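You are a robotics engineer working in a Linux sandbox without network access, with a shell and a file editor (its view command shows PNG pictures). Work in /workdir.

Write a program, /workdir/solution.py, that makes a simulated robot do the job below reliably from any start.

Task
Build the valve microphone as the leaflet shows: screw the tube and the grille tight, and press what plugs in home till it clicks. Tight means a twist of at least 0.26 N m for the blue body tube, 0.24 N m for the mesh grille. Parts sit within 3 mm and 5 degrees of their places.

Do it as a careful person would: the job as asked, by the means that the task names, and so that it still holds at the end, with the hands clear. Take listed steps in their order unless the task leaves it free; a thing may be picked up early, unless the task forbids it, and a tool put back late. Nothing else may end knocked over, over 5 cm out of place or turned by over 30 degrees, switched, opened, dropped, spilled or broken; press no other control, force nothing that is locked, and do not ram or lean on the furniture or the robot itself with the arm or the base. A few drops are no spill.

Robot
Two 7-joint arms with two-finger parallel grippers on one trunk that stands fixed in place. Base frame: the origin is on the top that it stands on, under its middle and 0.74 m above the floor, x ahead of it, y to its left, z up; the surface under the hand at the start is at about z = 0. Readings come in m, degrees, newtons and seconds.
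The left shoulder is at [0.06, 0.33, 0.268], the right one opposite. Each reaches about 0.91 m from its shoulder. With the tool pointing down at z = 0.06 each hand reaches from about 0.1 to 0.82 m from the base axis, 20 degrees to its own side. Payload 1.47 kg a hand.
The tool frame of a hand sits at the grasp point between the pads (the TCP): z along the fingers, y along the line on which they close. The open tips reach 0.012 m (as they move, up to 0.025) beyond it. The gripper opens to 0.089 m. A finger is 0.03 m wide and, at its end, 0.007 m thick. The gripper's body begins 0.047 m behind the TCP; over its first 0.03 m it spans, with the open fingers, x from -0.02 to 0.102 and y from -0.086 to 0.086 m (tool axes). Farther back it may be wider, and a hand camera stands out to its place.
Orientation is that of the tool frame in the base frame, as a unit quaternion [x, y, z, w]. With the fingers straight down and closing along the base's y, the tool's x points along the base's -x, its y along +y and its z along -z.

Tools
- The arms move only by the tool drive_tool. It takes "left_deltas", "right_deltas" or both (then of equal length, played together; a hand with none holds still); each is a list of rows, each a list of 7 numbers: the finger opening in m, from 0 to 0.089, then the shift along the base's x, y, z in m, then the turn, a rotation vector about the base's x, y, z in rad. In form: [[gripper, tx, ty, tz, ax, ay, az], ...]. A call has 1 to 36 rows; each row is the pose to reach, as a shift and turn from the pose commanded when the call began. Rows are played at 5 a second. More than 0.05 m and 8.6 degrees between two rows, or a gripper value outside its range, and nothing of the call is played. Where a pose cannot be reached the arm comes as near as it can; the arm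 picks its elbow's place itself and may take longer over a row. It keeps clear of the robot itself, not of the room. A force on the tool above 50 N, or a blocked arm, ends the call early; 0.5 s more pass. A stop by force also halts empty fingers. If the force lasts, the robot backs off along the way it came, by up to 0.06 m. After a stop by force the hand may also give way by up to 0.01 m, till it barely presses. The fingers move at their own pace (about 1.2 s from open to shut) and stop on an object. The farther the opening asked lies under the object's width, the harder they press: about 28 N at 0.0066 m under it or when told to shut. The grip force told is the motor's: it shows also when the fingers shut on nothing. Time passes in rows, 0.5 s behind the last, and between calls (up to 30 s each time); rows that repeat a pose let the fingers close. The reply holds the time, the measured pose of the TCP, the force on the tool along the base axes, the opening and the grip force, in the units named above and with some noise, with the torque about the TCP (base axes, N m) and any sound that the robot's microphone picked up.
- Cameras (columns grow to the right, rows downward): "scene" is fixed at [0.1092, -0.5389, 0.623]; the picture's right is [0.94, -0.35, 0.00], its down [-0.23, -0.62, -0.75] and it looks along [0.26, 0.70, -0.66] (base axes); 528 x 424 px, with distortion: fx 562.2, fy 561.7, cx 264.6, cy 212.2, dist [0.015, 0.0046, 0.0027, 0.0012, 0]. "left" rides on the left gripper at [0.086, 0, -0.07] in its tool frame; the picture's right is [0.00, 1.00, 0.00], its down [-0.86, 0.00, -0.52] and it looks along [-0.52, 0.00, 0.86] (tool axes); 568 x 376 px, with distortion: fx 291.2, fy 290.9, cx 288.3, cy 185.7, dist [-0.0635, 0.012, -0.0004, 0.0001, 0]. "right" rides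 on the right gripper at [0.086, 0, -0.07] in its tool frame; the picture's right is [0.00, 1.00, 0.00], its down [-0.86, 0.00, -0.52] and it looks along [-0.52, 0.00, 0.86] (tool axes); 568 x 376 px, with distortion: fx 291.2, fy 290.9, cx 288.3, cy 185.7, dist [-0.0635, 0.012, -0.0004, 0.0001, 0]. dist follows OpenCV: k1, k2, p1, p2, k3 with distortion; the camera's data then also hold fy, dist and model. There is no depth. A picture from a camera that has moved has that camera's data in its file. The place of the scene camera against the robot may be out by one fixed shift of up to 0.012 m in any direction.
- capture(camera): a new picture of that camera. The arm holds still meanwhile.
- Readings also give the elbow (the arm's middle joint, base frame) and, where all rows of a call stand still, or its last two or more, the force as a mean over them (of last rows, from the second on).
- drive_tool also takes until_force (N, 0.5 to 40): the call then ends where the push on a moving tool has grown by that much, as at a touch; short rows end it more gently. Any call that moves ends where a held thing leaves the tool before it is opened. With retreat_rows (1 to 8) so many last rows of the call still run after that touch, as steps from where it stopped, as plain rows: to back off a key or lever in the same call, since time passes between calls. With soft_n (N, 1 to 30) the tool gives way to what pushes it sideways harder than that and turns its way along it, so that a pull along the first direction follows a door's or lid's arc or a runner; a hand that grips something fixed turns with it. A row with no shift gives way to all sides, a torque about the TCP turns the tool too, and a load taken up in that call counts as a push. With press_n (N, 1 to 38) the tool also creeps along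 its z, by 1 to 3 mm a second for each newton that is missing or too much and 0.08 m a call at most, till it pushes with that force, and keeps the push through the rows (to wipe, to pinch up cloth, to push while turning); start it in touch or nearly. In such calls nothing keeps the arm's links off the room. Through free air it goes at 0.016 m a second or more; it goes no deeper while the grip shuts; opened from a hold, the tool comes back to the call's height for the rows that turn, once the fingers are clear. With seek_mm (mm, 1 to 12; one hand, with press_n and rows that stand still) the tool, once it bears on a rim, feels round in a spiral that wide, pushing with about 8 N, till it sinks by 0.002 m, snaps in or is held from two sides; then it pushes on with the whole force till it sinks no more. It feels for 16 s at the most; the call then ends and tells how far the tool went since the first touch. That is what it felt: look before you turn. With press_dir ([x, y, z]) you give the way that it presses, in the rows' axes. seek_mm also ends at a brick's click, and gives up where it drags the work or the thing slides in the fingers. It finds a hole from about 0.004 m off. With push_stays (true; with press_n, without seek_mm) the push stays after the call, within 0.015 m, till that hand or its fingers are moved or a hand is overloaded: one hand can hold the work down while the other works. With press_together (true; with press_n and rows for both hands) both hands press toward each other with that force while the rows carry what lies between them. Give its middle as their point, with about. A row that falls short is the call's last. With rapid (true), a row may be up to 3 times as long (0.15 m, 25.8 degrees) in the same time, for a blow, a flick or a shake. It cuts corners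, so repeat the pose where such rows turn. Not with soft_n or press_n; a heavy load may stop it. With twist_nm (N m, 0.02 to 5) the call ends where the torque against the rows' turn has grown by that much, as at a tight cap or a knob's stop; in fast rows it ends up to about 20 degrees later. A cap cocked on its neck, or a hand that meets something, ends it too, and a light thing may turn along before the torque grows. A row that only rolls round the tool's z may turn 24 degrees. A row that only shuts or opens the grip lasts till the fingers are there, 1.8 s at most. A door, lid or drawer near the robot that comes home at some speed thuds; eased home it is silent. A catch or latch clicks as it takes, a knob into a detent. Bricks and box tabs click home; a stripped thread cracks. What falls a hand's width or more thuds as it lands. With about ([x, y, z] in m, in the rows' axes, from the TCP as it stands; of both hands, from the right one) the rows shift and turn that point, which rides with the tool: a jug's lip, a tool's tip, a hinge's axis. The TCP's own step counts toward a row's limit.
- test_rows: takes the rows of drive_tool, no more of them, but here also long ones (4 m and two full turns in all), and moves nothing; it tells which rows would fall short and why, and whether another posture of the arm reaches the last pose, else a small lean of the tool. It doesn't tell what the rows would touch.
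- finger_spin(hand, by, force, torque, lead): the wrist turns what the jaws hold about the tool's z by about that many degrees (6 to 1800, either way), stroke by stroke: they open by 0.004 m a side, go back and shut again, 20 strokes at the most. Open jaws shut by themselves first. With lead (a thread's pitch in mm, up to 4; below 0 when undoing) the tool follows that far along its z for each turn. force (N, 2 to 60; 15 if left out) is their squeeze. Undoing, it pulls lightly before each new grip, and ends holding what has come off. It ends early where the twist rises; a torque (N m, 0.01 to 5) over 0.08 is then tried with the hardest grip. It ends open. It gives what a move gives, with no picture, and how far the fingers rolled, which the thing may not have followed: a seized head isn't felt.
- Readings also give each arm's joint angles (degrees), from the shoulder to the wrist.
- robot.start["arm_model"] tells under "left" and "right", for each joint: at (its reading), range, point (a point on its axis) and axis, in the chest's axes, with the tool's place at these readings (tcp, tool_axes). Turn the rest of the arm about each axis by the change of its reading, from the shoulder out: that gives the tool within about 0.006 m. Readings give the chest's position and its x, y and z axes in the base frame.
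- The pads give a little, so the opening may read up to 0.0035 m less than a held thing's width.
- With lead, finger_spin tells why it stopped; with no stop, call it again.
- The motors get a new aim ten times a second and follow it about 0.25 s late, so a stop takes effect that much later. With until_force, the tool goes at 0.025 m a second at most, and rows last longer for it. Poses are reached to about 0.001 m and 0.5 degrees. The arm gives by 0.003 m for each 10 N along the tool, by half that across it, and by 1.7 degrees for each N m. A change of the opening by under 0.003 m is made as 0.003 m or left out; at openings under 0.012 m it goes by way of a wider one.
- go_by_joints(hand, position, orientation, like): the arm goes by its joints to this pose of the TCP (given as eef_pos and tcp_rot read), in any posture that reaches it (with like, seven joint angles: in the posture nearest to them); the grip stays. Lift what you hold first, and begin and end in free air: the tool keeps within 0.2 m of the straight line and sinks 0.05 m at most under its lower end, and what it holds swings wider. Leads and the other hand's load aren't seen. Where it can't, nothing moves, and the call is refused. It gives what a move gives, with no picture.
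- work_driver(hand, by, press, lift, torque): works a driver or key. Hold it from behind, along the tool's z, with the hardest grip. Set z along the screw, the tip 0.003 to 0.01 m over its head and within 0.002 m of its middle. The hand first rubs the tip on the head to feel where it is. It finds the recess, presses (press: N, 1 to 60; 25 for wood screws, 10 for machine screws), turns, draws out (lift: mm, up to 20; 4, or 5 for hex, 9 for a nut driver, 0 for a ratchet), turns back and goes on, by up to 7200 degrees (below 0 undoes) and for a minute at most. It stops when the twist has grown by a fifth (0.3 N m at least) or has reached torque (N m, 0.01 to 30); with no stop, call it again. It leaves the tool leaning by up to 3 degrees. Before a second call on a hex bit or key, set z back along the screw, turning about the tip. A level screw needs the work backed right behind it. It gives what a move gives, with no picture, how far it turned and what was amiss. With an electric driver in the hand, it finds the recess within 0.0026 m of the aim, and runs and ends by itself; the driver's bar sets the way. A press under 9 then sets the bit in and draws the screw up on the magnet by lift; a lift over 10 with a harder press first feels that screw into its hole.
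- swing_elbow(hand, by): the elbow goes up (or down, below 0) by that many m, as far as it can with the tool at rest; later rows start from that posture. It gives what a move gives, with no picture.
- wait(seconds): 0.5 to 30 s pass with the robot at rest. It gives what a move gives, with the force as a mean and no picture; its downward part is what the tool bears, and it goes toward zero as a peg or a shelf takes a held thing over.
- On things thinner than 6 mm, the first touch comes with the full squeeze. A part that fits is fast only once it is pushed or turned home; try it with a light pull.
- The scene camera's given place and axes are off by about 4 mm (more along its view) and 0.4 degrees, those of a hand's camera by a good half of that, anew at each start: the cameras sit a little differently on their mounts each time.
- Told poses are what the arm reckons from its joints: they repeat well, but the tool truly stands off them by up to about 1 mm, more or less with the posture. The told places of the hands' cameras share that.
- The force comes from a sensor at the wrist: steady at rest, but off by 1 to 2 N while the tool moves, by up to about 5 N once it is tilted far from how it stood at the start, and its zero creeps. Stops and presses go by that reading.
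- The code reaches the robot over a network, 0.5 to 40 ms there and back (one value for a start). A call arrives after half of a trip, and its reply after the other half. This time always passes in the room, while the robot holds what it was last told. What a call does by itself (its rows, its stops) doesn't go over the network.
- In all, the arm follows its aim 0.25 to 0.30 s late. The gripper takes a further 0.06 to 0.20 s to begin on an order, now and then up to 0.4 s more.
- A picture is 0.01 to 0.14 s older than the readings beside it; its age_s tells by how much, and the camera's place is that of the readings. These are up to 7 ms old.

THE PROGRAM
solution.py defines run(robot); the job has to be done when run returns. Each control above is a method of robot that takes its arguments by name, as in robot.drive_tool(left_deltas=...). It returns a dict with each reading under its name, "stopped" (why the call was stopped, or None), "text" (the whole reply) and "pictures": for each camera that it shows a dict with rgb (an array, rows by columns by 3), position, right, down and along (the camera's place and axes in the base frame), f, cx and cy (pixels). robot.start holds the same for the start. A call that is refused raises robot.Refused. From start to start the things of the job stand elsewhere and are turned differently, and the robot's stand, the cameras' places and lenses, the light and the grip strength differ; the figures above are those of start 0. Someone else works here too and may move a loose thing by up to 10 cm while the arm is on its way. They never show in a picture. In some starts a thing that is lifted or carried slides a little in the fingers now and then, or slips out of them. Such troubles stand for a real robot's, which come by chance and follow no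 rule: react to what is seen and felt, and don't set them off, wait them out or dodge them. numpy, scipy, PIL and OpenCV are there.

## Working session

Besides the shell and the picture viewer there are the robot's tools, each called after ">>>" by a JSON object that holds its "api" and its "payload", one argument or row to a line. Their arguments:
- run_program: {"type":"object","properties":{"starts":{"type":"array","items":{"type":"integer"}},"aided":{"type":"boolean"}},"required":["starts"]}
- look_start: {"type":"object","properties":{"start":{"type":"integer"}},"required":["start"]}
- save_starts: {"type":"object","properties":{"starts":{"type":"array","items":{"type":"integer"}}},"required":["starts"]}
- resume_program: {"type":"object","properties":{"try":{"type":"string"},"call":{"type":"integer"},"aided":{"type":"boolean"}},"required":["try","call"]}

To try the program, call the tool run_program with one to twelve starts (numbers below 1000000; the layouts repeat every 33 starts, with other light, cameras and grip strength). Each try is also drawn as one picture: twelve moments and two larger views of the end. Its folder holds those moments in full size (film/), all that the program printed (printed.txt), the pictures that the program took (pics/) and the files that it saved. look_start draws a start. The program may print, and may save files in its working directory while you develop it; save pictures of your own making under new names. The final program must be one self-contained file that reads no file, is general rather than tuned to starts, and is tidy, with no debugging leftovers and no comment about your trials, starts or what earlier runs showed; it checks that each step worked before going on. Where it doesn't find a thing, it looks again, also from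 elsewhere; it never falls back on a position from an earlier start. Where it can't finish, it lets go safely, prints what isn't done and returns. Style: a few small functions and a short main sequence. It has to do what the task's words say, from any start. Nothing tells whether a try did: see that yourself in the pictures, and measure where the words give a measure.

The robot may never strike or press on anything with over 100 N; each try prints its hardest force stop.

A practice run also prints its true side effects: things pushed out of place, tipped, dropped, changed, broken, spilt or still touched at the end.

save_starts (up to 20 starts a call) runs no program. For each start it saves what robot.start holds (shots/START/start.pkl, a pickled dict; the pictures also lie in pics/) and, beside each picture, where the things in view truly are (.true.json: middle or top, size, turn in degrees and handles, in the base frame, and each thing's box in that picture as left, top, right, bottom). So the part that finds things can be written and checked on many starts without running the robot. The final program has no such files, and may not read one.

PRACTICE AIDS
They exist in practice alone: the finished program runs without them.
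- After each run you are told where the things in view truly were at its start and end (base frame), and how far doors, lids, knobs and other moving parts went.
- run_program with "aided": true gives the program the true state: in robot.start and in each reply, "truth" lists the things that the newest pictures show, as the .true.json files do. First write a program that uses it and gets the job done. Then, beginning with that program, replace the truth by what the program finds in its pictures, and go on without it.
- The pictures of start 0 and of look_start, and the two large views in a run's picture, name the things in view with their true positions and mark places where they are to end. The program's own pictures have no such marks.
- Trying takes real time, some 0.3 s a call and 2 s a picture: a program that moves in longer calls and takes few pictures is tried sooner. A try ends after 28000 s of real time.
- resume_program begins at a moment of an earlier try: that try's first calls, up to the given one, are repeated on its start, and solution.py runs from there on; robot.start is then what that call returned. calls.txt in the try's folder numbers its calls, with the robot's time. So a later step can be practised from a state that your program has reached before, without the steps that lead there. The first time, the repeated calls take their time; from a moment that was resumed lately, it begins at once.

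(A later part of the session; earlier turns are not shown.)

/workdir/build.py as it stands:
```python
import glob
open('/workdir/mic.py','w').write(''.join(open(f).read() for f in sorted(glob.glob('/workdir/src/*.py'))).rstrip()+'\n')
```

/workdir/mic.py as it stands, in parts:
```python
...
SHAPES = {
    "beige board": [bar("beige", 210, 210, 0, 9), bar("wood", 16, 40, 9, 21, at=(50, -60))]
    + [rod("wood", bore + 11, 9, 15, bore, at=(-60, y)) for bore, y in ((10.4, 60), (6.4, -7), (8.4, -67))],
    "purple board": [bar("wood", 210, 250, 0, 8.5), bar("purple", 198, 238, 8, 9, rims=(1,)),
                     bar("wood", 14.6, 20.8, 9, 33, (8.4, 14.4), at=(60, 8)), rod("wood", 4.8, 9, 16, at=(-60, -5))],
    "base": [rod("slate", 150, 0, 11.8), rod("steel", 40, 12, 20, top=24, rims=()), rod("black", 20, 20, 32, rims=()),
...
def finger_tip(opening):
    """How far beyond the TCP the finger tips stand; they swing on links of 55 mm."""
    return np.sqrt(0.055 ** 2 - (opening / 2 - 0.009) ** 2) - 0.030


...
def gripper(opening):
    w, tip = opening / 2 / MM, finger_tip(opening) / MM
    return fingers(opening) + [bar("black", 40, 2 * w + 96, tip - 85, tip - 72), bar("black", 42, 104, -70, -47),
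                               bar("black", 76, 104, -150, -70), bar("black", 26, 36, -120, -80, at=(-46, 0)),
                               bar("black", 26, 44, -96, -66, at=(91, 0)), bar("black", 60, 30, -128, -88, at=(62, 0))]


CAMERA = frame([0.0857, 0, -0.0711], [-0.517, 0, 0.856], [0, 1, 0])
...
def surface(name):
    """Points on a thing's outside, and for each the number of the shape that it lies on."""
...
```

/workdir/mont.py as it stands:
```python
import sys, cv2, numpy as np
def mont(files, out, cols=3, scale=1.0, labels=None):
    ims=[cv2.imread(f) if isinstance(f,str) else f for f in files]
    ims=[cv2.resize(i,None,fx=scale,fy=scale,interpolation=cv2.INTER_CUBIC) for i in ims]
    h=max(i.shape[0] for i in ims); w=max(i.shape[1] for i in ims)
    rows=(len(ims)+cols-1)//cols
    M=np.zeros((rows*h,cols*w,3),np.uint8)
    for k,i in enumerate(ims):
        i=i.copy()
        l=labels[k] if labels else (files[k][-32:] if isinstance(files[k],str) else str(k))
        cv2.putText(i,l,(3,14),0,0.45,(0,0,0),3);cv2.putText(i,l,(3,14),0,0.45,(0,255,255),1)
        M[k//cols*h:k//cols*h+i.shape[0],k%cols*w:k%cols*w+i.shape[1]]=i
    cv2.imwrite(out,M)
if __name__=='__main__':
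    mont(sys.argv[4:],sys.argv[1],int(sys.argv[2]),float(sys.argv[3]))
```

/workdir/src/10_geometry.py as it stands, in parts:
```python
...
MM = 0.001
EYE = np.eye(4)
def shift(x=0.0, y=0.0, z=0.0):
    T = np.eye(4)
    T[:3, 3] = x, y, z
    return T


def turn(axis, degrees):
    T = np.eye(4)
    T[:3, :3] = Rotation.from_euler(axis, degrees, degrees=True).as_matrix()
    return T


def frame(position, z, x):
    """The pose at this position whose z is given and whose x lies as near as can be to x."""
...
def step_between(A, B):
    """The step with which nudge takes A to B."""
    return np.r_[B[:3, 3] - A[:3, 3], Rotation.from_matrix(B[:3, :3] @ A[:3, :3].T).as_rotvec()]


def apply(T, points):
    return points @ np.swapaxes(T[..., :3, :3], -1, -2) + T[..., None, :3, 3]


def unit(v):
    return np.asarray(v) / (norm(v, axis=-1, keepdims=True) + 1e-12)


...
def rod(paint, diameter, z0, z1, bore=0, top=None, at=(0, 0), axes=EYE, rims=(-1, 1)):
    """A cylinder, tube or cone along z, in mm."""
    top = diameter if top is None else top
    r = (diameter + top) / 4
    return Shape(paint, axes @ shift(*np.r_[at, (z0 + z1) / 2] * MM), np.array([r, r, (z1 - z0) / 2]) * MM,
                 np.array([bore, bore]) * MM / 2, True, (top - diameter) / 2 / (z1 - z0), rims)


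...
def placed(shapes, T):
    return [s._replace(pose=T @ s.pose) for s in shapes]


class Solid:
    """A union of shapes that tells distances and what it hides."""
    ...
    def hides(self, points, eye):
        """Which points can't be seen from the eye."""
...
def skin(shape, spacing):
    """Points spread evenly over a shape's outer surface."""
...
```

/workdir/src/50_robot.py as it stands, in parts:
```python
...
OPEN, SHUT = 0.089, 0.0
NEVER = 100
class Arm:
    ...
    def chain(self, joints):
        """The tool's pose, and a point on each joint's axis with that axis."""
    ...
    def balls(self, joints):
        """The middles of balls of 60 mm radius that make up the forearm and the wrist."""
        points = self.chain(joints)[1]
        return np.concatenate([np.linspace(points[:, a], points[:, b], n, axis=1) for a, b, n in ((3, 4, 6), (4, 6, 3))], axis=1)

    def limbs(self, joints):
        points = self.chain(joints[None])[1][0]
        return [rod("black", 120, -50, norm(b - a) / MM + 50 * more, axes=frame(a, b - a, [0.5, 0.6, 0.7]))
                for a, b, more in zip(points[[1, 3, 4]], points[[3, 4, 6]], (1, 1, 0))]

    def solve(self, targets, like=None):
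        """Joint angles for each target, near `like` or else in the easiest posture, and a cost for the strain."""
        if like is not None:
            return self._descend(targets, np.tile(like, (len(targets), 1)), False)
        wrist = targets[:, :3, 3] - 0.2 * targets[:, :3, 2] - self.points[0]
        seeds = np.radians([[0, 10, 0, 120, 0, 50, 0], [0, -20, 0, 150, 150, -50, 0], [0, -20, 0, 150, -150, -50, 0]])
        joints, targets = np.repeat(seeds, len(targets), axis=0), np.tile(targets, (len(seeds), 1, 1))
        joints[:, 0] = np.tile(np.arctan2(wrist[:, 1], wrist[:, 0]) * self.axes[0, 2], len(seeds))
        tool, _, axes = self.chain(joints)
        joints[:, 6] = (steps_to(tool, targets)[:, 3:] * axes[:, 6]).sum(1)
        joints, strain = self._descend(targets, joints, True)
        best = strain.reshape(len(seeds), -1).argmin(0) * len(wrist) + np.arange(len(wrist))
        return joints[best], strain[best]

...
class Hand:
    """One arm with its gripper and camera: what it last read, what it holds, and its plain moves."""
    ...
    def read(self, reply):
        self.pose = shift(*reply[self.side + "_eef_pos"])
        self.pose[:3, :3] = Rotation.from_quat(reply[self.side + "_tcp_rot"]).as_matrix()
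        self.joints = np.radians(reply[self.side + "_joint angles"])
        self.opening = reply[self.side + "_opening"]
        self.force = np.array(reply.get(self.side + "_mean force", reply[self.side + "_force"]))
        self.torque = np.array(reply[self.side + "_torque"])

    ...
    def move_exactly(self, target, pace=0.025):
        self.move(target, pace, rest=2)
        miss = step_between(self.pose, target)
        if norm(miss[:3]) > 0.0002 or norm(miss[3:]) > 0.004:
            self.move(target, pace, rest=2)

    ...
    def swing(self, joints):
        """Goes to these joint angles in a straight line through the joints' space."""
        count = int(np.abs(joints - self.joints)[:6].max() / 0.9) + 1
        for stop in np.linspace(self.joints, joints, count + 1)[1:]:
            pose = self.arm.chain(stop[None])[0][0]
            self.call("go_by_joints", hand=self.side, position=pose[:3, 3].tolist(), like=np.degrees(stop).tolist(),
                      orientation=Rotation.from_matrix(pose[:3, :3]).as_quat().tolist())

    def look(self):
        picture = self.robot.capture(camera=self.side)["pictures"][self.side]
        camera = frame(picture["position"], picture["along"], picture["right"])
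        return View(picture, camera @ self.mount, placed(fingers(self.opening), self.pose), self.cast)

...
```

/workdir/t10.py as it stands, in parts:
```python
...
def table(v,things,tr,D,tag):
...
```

```bash
cd /workdir && python3 - <<'E'
s=open('src/50_robot.py').read()
s=s.replace("[[0, 10, 0, 120, 0, 50, 0], [0, -20, 0, 150, 150, -50, 0], [0, -20, 0, 150, -150, -50, 0]]","[[0, 10, 0, 120, 0, 50, 0], [-22, 5, 26, 150, 158, -25, 0], [22, 5, -26, 150, -158, -25, 0]]")
s=s.replace("joints[:, 0] = np.tile(np.arctan2(wrist[:, 1], wrist[:, 0]) * self.axes[0, 2], len(seeds))","joints[:, 0] += np.tile(np.arctan2(wrist[:, 1], wrist[:, 0]) * self.axes[0, 2], len(seeds))")
s=s.replace("wrist = targets[:, :3, 3] - 0.2 * targets[:, :3, 2] - self.points[0]","wrist = targets[:, :3, 3] - 0.15 * targets[:, :3, 2] - self.points[0]")
open('src/50_robot.py','w').write(s)
E
cat > src/55_grips.py <<'E'


# ---------------------------------------------------------------- grips

DOWN = turn("y", 180)
ROUND = tuple(range(0, 360, 15))
Grasp = namedtuple("Grasp", "pose width gap cost")

# How a part is held for fitting: width, rolls round its axis, and heights on it of the finger tips, best first.
TOP_GRIPS = {
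    "transformer": [(13.9, ROUND, (17, 18.5, 20, 21.5))],
    "capacitor": [(10.5, ROUND, (30.5, 32, 34))],
    "valve": [(16, ROUND, (30, 33, 36))],
    "circuit board": [(11.6, (90, 270), (73, 76)), (22, (0, 180), (77.5,))],
    "rubber ring": [(55, ROUND, (0.5, 2))],
    "tube": [(51.8, ROUND, (52, 58, 64))],
    "brass ring": [(56.4, ROUND, (0.5, 2, 3.5))],
    "capsule": [(32, (0, 180), (17, 20, 22))],
    "grille": [(53, ROUND, (22, 28, 34))],
    "post": [(13.9, (0, 180), (102, 110)), (7.8, (90, 270), (102, 110))],
    "pop screen": [(7, (90, 270), (82, 88))],
}
# How a lying part is taken across: width, rolls, heights on it up to which the fingers reach, and how far they pass its axis.
SIDE_GRIPS = {
    "transformer": [(13.9, ROUND, (15.5, 14, 17), (6, 4.5, 3))],
    "capacitor": [(10.5, ROUND, (27, 22, 17), (4.5, 3.5, 2.5))],
    "valve": [(16, ROUND, (27, 22, 32), (7, 5, 3.5))],
    "circuit board": [(30, (0, 180), (68, 60, 50, 40, 30), (6, 4.5, 3, 2, 1.2))],
    "tube": [(51.8, ROUND, (46, 38, 54, 30), (14, 9, 5))],
    "capsule": [(11.8, (0, 180), (8.5, 7), (5, 3.5))],
    "grille": [(54, ROUND, (18, 24, 12), (14, 9, 5))],
    "post": [(13.9, (0, 180), (78, 60), (3, 2)), (7.8, (90, 270), (78, 60), (6, 4))],
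    "pop screen": [(20.6, (0, 180), (20, 16), (6, 4))],
}


def grasp(width, gap, cost, roll, pitch, height, across=0.0, depth=0.0):
    """A grasp in a part's frame: the point of its axis at this height lies so far across the pads and behind their tips."""
    at_pads = shift(across * MM, 0, finger_tip(width * MM) - depth * MM)
    return Grasp(turn("z", roll) @ shift(z=height * MM) @ turn("y", pitch) @ DOWN @ inv(at_pads), width * MM, gap * MM, cost)


@cache
def top_grasps(name, pitches=(0,), gaps=(6, 3.5)):
    return [grasp(width, gap, 0.4 * k + 0.3 * j + 0.1 * (6 - gap) + abs(pitch) / 25, roll, pitch, tip,
                  depth=abs(np.tan(np.radians(pitch))) * (width < 40) * 4)
            for k, (width, rolls, tips) in enumerate(TOP_GRIPS[name])
            for (j, tip), roll, pitch, gap in product(enumerate(tips), rolls, pitches, gaps)]


@cache
def side_grasps(name):
    options = []
    for width, rolls, edges, depths in SIDE_GRIPS.get(name, []):
        for (j, edge), (k, depth), roll, side, lean, gap in product(enumerate(edges), enumerate(depths), rolls, (-1, 1),
                                                                    (0, -12, 12, -24, 24), (6, 3.5)):
            slant = np.tan(np.radians(lean))
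            edge -= max(slant * depth, -slant * (width / 2 + 6))
            cost = 0.25 * j + 2 * (1 - depth / depths[0]) + abs(lean) / 12 + 0.15 * (6 - gap)
            options.append(grasp(width, gap, cost, roll, side * (90 + lean), edge, 15 * side, depth))
    return options


@cache
def foot_grasps(name):
    """Grasps for a part that stands on its head."""
    width = SIDE_GRIPS[name][0][0]
    return [grasp(width, 6, abs(pitch) / 25, roll, 180 + pitch, 17) for roll, pitch in product(ROUND, (0, -15, 15))]


@cache
def cloud(opening):
    """Points on the gripper, opened by so many mm, and the room that each should have."""
    shapes = gripper(min(opening * MM, OPEN))
    fineness = [(0.004, 0.003)] * 2 + [(0.008, 0.003)] * 2 + [(0.014, 0.008)] * 2 + [(0.021, 0.012)] * 6
    patches = [skin(shape, spacing) for shape, (spacing, _) in zip(shapes, fineness)]
    return np.concatenate(patches), np.repeat([margin for _, margin in fineness], [len(p) for p in patches])


def crowding(room, margin):
    """A cost for each row of clearances: nothing where all have their margin, 10 at a touch."""
    return 10 * np.square(np.maximum(1 - room / margin, 0)).reshape(len(room), -1).max(1)


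def cheapest(cost, further):
    """The index with the least cost + further(indices), and that sum. The second part is only worked out where it may matter."""
    best, least = None, NEVER
    order = np.argsort(cost)
    for chunk in np.array_split(order, len(order) // 80 + 1):
        if not len(chunk) or cost[chunk[0]] >= least:
            break
        total = cost[chunk] + further(chunk)
        if total.min() < least:
            best, least = chunk[total.argmin()], total.min()
    return best, least
E
cat > src/60_bench.py <<'E'


# ---------------------------------------------------------------- the work place

class Trouble(Exception):
    """A step did not work."""


class Bench:
    """The two hands and all that is known of the table."""

    def __init__(self, robot):
        self.hands = left, right = Hand(robot, "left"), Hand(robot, "right")
        left.other, right.other = right, left
        self.places = {}
        self.columns = [rod("white", 130, 0, 330, at=hand.arm.points[0, :2] / MM) for hand in self.hands]

    def shapes(self, but=()):
        return [s for name, T in self.places.items() if name not in but for s in placed(SHAPES[name], T)]

    def room(self, points, but=(), more=()):
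        """How far each point is from the table and from the things on it, as far as 0.1 m."""
        low, high = points.reshape(-1, 3).min(0), points.reshape(-1, 3).max(0)
        near = [s for s in self.shapes(but) + self.columns + list(more)
                if norm(s.pose[:3, 3] - np.clip(s.pose[:3, 3], low, high)) < norm(s.half) + 0.03]
        return np.minimum(np.minimum(points[..., 2], 0.1), Solid(near).distance(points) if near else 1)

    def effort(self, hand, poses, opening, backs=(0,), but=(), more=()):
        """A cost for each pose of the tool, reached from so far back along it: for lack of room and for a strained arm."""
        joints, cost = hand.arm.solve(poses)
        cost += 10 * np.square(np.maximum(1 - (self.room(hand.arm.balls(joints), but, more) - 0.04) / 0.04, 0)).max(1)
        if backs[-1]:
            cost = np.maximum(cost, 0.7 * hand.arm.solve(poses @ shift(z=-backs[-1]), joints)[1])
        millimetres = np.rint(np.broadcast_to(opening, len(poses)) / MM).astype(int)
        for size in np.unique(millimetres):
            chosen = (millimetres == size) & (cost < NEVER)
            if chosen.any():
                points, margin = cloud(size)
                points = apply(poses[chosen, None] @ np.array([shift(z=-back) for back in backs]), points)
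                cost[chosen] += crowding(self.room(points + [0, 0, 0.0025], but, more), margin)
        return cost

    def travel(self, hand, target, back=0.0):
        """Brings the tool through free air to so far behind the target, in the posture that suits the target."""
        goal = target @ shift(z=-back)
        joints = hand.arm.solve(goal[None], hand.arm.solve(target[None])[0])[0][0]
        step = step_between(hand.pose, goal)
        if norm(step[:3]) < 0.02 and np.abs(joints - hand.joints).max() < 0.5:
            return hand.move_exactly(goal)
        routes = [self._route(hand, goal, joints, height) for height in (0, 0.12, 0.17, 0.22, 0.27, 0.32, 0.38)]
        _, first, last = max(routes, key=lambda route: route[0])
        for stop in (first, last, joints):
            if np.abs(stop - hand.joints).max() > 0.02:
                hand.swing(stop)
        if norm(step_between(hand.pose, goal)[:3]) > 0.0005:
            hand.move_exactly(goal)

    def _route(self, hand, goal, joints, height):
        """A way that rises to this height, crosses and comes down: its merit and the joint angles at its corners."""
        ends = np.array([shift(z=max(height - T[2, 3], 0)) @ T for T in (hand.pose, goal)])
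        corners, strain = hand.arm.solve(ends, np.array([hand.joints, joints]))
        path = np.concatenate([np.linspace(a, b, n) for a, b, n in ((hand.joints, corners[0], 5), (*corners, 30), (corners[1], joints, 5))])
        points = cloud(round(hand.opening / MM))[0][::4]
        if hand.load:
            points = np.r_[points, apply(hand.held, surface(hand.load)[0][::20])]
        more = hand.other.shapes() + hand.other.arm.limbs(hand.other.joints)
        room = np.minimum(self.room(apply(hand.arm.chain(path)[0], points), more=more).min(1),
                          self.room(hand.arm.balls(path), more=more).min(1) - 0.05)
        merit = min(room[5:35].min(), 0.03) + min(room.min(), 0.003) - 0.01 * height - (strain.max() >= NEVER)
        return merit, corners[0], corners[1]

    def park(self, hand):
        self.travel(hand, frame([0.24, hand.sign * 0.57, 0.32], [0, 0, -1], [-0.6, -hand.sign * 0.8, 0]))

    def survey(self, hand):
        """Pictures straight down on this hand's half of the table."""
        views = []
        for y in (0.1, 0.29, 0.48):
            self.travel(hand, frame([0.31, hand.sign * y, 0.36], [0, 0, -1], [0, 1, 0]) @ inv(CAMERA))
            views.append(hand.look())
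        self.park(hand)
        return views

    def vantage(self, hand, sights, wish, distances=(0.14, 0.18, 0.23), slopes=(25, 40, 55)):
        """Brings the camera to where it sees these points, from the direction that wish(directions) costs least."""
        options = [(distance, frame(sights.mean(0), way, [-way[1], way[0], 0]) @ turn("z", roll) @ turn("x", aim) @ shift(z=-distance))
                   for way in (np.array([np.cos(a) * np.cos(e), np.sin(a) * np.cos(e), -np.sin(e)])
                               for a, e in product(np.radians(range(0, 360, 20)), np.radians(slopes)))
                   for distance, roll, aim in product(distances, (0, 90, 180, 270), (0,))]
        cameras = np.array([camera @ turn("x", aim) for _, camera in options for aim in (0, -18)])
        poses, rays = cameras @ inv(CAMERA), sights.mean(0) - cameras[:, :3, 3]
        more = hand.other.shapes() + hand.other.arm.limbs(hand.other.joints)
        screen = Solid([s for s in self.shapes() + more if s.paint != "glass"])

        def further(k):
            eyes = np.repeat(cameras[k, :3, 3], len(sights), axis=0)
            hidden = screen.hides(np.tile(sights, (len(k), 1)), eyes).reshape(len(k), -1).mean(1)
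            wide = [s._replace(half=s.half + 0.01) for s in more]
            return self.effort(hand, poses[k], hand.opening, (0, 0.03), more=wide) + 4 * hidden

        best, cost = cheapest(10 * norm(rays, axis=1) + wish(unit(rays)) + 0.6 * poses[:, 2, 2], further)
        if best is not None:
            self.travel(hand, poses[best])
        return cost
E
sed -i 's/return self._descend(targets, np.tile(like, (len(targets), 1)), False)/return self._descend(targets, np.broadcast_to(like, (len(targets), 7)), False)/' src/50_robot.py
python3 - <<'E'
s=open('/workdir/src/10_geometry.py').read()
s=s.replace("""    T[:3, :3] = Rotation.from_euler(axis, degrees, degrees=True).as_matrix()
""","""    T[:3, :3] = cv2.Rodrigues(EYE["xyz".index(axis), :3] * np.radians(degrees))[0]
""")
open('/workdir/src/10_geometry.py','w').write(s)
E
python3 build.py; cat > t18.py <<'E'
from devlib import *
FD=pickle.load(open('found7.pkl','rb'))
print([ (n, round(float(np.degrees(np.arctan2(T[1,0],T[0,0]))))) for n,T in FD[0].items() if 'board' in n])
print(len(cloud(20)[0]), len(side_grasps('capacitor')))
E
python3 t18.py
```

```text
[('beige board', -4), ('purple board', 180), ('circuit board', -93)]
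774 4320
```

```bash
cd /workdir && wc -l src/*.py && cat src/00_head.py src/10_geometry.py src/20_parts.py
```

```text
   12 src/00_head.py
  167 src/10_geometry.py
   29 src/15_paints.py
   58 src/20_parts.py
  203 src/30_vision.py
  122 src/40_finding.py
  146 src/50_robot.py
   95 src/55_grips.py
  104 src/60_bench.py
  936 total
"""Builds the valve microphone of the leaflet."""
from collections import namedtuple
from copy import copy
from functools import cache
from itertools import product

import cv2
import numpy as np
from numpy.linalg import inv, norm
from scipy.spatial import KDTree
from scipy.spatial.transform import Rotation

# ---------------------------------------------------------------- geometry

MM = 0.001
EYE = np.eye(4)


def shift(x=0.0, y=0.0, z=0.0):
    T = np.eye(4)
    T[:3, 3] = x, y, z
    return T


def turn(axis, degrees):
    T = np.eye(4)
    T[:3, :3] = cv2.Rodrigues(EYE["xyz".index(axis), :3] * np.radians(degrees))[0]
    return T


def frame(position, z, x):
    """The pose at this position whose z is given and whose x lies as near as can be to x."""
    z = unit(z)
    x = unit(x - z * np.dot(x, z))
    T = shift(*position)
    T[:3, :3] = np.c_[x, np.cross(z, x), z]
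    return T


def nudge(T, step):
    """T shifted by step[:3] and turned about its own origin by step[3:], both in the outer axes."""
    out = shift(*(T[:3, 3] + step[:3]))
    out[:3, :3] = cv2.Rodrigues(np.array(step[3:], float))[0] @ T[:3, :3]
    return out


def step_between(A, B):
    """The step with which nudge takes A to B."""
    return np.r_[B[:3, 3] - A[:3, 3], Rotation.from_matrix(B[:3, :3] @ A[:3, :3].T).as_rotvec()]


def apply(T, points):
    return points @ np.swapaxes(T[..., :3, :3], -1, -2) + T[..., None, :3, 3]


def unit(v):
    return np.asarray(v) / (norm(v, axis=-1, keepdims=True) + 1e-12)


Shape = namedtuple("Shape", "paint pose half bore round taper rims")


def rod(paint, diameter, z0, z1, bore=0, top=None, at=(0, 0), axes=EYE, rims=(-1, 1)):
    """A cylinder, tube or cone along z, in mm."""
    top = diameter if top is None else top
    r = (diameter + top) / 4
    return Shape(paint, axes @ shift(*np.r_[at, (z0 + z1) / 2] * MM), np.array([r, r, (z1 - z0) / 2]) * MM,
                 np.array([bore, bore]) * MM / 2, True, (top - diameter) / 2 / (z1 - z0), rims)


def bar(paint, wx, wy, z0, z1, bore=(0, 0), at=(0, 0), axes=EYE, rims=(-1, 1)):
    """A box or a rectangular tube along z, in mm."""
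    return Shape(paint, axes @ shift(*np.r_[at, (z0 + z1) / 2] * MM), np.array([wx, wy, z1 - z0]) * MM / 2,
                 np.array(bore) * MM / 2, False, 0.0, rims)


def placed(shapes, T):
    return [s._replace(pose=T @ s.pose) for s in shapes]


class Solid:
    """A union of shapes that tells distances and what it hides."""

    def __init__(self, shapes):
        back = np.array([inv(s.pose) for s in shapes], np.float32)
        self.axes = back[:, :3, :3].transpose(1, 0, 2).reshape(-1, 3)
        self.origin = back[:, :3, 3].T.reshape(-1, 1)
        self.half = np.array([s.half for s in shapes], np.float32).T[..., None]
        self.bore = np.array([s.bore if s.bore[0] else (-1, -1) for s in shapes], np.float32).T[..., None]
        self.round = np.array([[s.round] for s in shapes])
        self.taper = np.array([[s.taper] for s in shapes], np.float32)

    def distance(self, points):
        """Signed distance of each point (any leading shape) to the nearest shape."""
        flat = points.reshape(-1, 3).astype(np.float32)
        out = np.concatenate([self._distance(flat[i:i + 4000]) for i in range(0, max(len(flat), 1), 4000)])
        return out.reshape(points.shape[:-1])

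    def _distance(self, points):
        x, y, z = (self.axes @ points.T + self.origin).reshape(3, len(self.round), -1)
        radius = np.sqrt(x * x + y * y)
        x = np.where(self.round, radius, np.abs(x))
        y = np.where(self.round, 0, np.abs(y))
        dx, dy, dz = x - self.half[0] - self.taper * z, y - self.half[1], np.abs(z) - self.half[2]
        dx = np.maximum(dx, np.minimum(self.bore[0] - x, self.bore[1] - y))
        outside = np.sqrt(np.maximum(dx, 0) ** 2 + np.maximum(dy, 0) ** 2 + np.maximum(dz, 0) ** 2)
        return (outside + np.minimum(np.maximum(np.maximum(dx, dy), dz), 0)).min(0)

    def hides(self, points, eye):
        """Which points can't be seen from the eye."""
        ray, length = unit(eye - points), norm(eye - points, axis=1)
        travel, hidden = np.full(len(points), 0.0004), np.zeros(len(points), bool)
        live = np.arange(len(points))
        while len(live):
            d = self.distance(points[live] + ray[live] * travel[live, None])
            hidden[live] = d < -0.0001
            travel[live] += np.maximum(d, 0) + 0.0004 + 0.03 * np.minimum(travel, length - travel)[live]
            live = live[~hidden[live] & (travel[live] < length[live] - 0.015)]
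        return hidden


def loop(half, is_round, spacing):
    """Points round a circle or a rectangle in the plane z = 0, and their outward normals."""
    if is_round:
        a = np.linspace(0, 2 * np.pi, max(12, int(2 * np.pi * half[0] / spacing)), endpoint=False)
        normals = np.c_[np.cos(a), np.sin(a), 0 * a]
        return normals * half[0], normals
    points, normals = [], []
    for k, sign in product((0, 1), (-1, 1)):
        along = spread(half[1 - k], spacing)[:, None] * EYE[1 - k, :3]
        points.append(along + sign * half[k] * EYE[k, :3])
        normals.append(np.tile(sign * EYE[k, :3], (len(along), 1)))
    return np.concatenate(points), np.concatenate(normals)


def spread(half, spacing):
    n = max(1, round(2 * half / spacing))
    return (np.arange(n) + 0.5) * 2 * half / n - half


def outline(shape, eye, spacing):
    """Points on a shape's edges and silhouette, with the edge's direction and the way into the shape."""
    up, half, lines = EYE[2, :3], shape.half, []
    for end in shape.rims:
        walls = [(half[:2] + shape.taper * end * half[2], 1)] + [(shape.bore, -1)] * bool(shape.bore[0])
        for size, side in walls:
            points, normals = loop(size, shape.round, spacing)
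            lines.append((points + end * half[2] * up, np.cross(up, normals), -side * normals - end * up))
    z = spread(half[2], spacing)[:, None]
    if shape.round:
        e = apply(inv(shape.pose), eye[None])[0]
        cosine = (half[0] + shape.taper * e[2]) / (np.hypot(e[0], e[1]) + 1e-9)
        angles = np.arctan2(e[1], e[0]) + np.array([-1, 1]) * np.arccos(cosine) if abs(cosine) < 1 else []
        corners = [half[0] * np.array([np.cos(a), np.sin(a), 0]) for a in angles]
    else:
        corners = [np.array([i * half[0], j * half[1], 0]) for i, j in product((-1, 1), repeat=2)]
    for corner in corners:
        way, one = up + shape.taper * unit(corner), np.ones_like(z)
        lines.append((corner + z * way, one * way, -one * unit(corner)))
    if not lines:
        return np.zeros((3, 0, 3))
    points, way, inward = (np.concatenate(x) for x in zip(*lines))
    return np.array([apply(shape.pose, points), way @ shape.pose[:3, :3].T, inward @ shape.pose[:3, :3].T])


def skin(shape, spacing):
    """Points spread evenly over a shape's outer surface."""
    half, patches = shape.half, []
    for z in spread(half[2], spacing):
        patches.append(loop(half[:2] + shape.taper * z, shape.round, spacing)[0] + [0, 0, z])
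    for end in (-1, 1):
        size = half[:2] + shape.taper * end * half[2]
        grid = np.array(list(product(spread(size[0], spacing), spread(size[1], spacing), [end * half[2]])))
        r = norm(grid[:, :2], axis=1)
        on = (r < size[0]) & (r >= shape.bore[0]) if shape.round else (np.abs(grid[:, :2]) >= shape.bore).any(1)
        patches.append(grid[on])
    return apply(shape.pose, np.concatenate(patches))


# ---------------------------------------------------------------- the things

FACING = turn("y", 90)

SHAPES = {
    "beige board": [bar("beige", 210, 210, 0, 9), bar("wood", 16, 40, 9, 21, at=(50, -60))]
    + [rod("wood", bore + 11, 9, 15, bore, at=(-60, y)) for bore, y in ((10.4, 60), (6.4, -7), (8.4, -67))],
    "purple board": [bar("wood", 210, 250, 0, 8.5), bar("purple", 198, 238, 8, 9, rims=(1,)),
                     bar("wood", 14.6, 20.8, 9, 33, (8.4, 14.4), at=(60, 8)), rod("wood", 4.8, 9, 16, at=(-60, -5))],
    "base": [rod("slate", 150, 0, 11.8), rod("steel", 40, 12, 20, top=24, rims=()), rod("black", 20, 20, 32, rims=()),
             rod("steel", 30, 32, 46, top=50, rims=()), rod("steel", 53, 46, 62, rims=(1,)),
             rod("steel", 44.7, 62, 77.6, rims=(-1,)), rod("red", 11.2, 77.6, 84, 6.3, at=(-9.85, 9.1)),
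             rod("black", 13.4, 77.6, 84, 8.7, at=(-11.3, -7.6)), rod("white", 15.5, 77.6, 84, 10.3, at=(12.65, 0)),
             bar("brass", 7.4, 35.8, 77.6, 84, (2.4, 30.6)), bar("steel", 15, 20.9, 11.8, 35.3, (8.2, 14.1), at=(56.6, 0))],
    "transformer": [rod("gold", 8, 0, 6.5), rod("copper", 13.9, 6.5, 28.5)],
    "capacitor": [rod("gold", 6, 0, 6.6), rod("red", 10.5, 6.6, 42.6)],
    "valve": [rod("gold", 10, 0, 6.5), rod("white", 16, 6.5, 15.5), rod("glass", 16, 15.5, 47, rims=()),
              rod("glass", 16, 47, 53, top=8, rims=()), rod("core", 10.5, 15.5, 42, rims=())],
    "circuit board": [bar("green", 1.6, 30, 0, 76), bar("white", 11.6, 22, 74.6, 88.6), rod("gold", 4.8, 88.6, 96)],
    "rubber ring": [rod("rubber", 55, 0, 6.5, 46)],
    "tube": [rod("blue", 51.8, 0, 80, 45.4), rod("steel", 46.4, 80, 96, 38.8)],
    "brass ring": [rod("brass", 56.4, 0, 6.4, 47.2)],
    "capsule": [rod("black", 11.8, 0, 10), rod("ivory", 32, -6, 6, axes=shift(z=0.025) @ FACING),
                rod("foil", 24.7, -6.1, 6.1, axes=shift(z=0.025) @ FACING)],
    "grille": [rod("steel", 54.2, 0, 13.5, 46.9), rod("mesh", 53, 13.5, 46, rims=()), rod("mesh", 53, 46, 55, top=50, rims=()),
               rod("mesh", 50, 55, 62, top=38.6, rims=()), rod("mesh", 38.6, 62, 66, top=14, rims=())],
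    "post": [bar("steel", 7.8, 13.9, 0, 125)],
    "pop screen": [bar("black", 14.6, 20.6, 0, 24, (8.4, 14.4)), rod("black", 81, -3.5, 3.5, axes=shift(z=0.0645) @ FACING)],
}

HOLDERS = {"valve": ("beige board", -60, 60), "capacitor": ("beige board", -60, -7), "transformer": ("beige board", -60, -67),
           "circuit board": ("beige board", 50, -60), "capsule": ("purple board", -60, -5), "post": ("purple board", 60, 8),
           "pop screen": ("purple board", 60, -75)}


def finger_tip(opening):
    """How far beyond the TCP the finger tips stand; they swing on links of 55 mm."""
    return np.sqrt(0.055 ** 2 - (opening / 2 - 0.009) ** 2) - 0.030


def fingers(opening):
    """The two finger tips, then the thicker parts behind them."""
    w, tip = opening / 2 / MM, finger_tip(opening) / MM
    slabs = ((29.4, 0.7, 8.2, 40, 1.7), (33, 3, 13, 40, 14), (34, 3, 37, 70, 36))
    return [bar("black", wide, outer - inner, tip - back, tip - front, at=(0, side * (w + (inner + outer) / 2)), rims=(1,))
            for wide, inner, outer, back, front in slabs for side in (-1, 1)]


def gripper(opening):
    w, tip = opening / 2 / MM, finger_tip(opening) / MM
    return fingers(opening) + [bar("black", 40, 2 * w + 96, tip - 85, tip - 72), bar("black", 42, 104, -70, -47),
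                               bar("black", 76, 104, -150, -70), bar("black", 26, 36, -120, -80, at=(-46, 0)),
                               bar("black", 26, 44, -96, -66, at=(91, 0)), bar("black", 60, 30, -128, -88, at=(62, 0))]


CAMERA = frame([0.0857, 0, -0.0711], [-0.517, 0, 0.856], [0, 1, 0])
```

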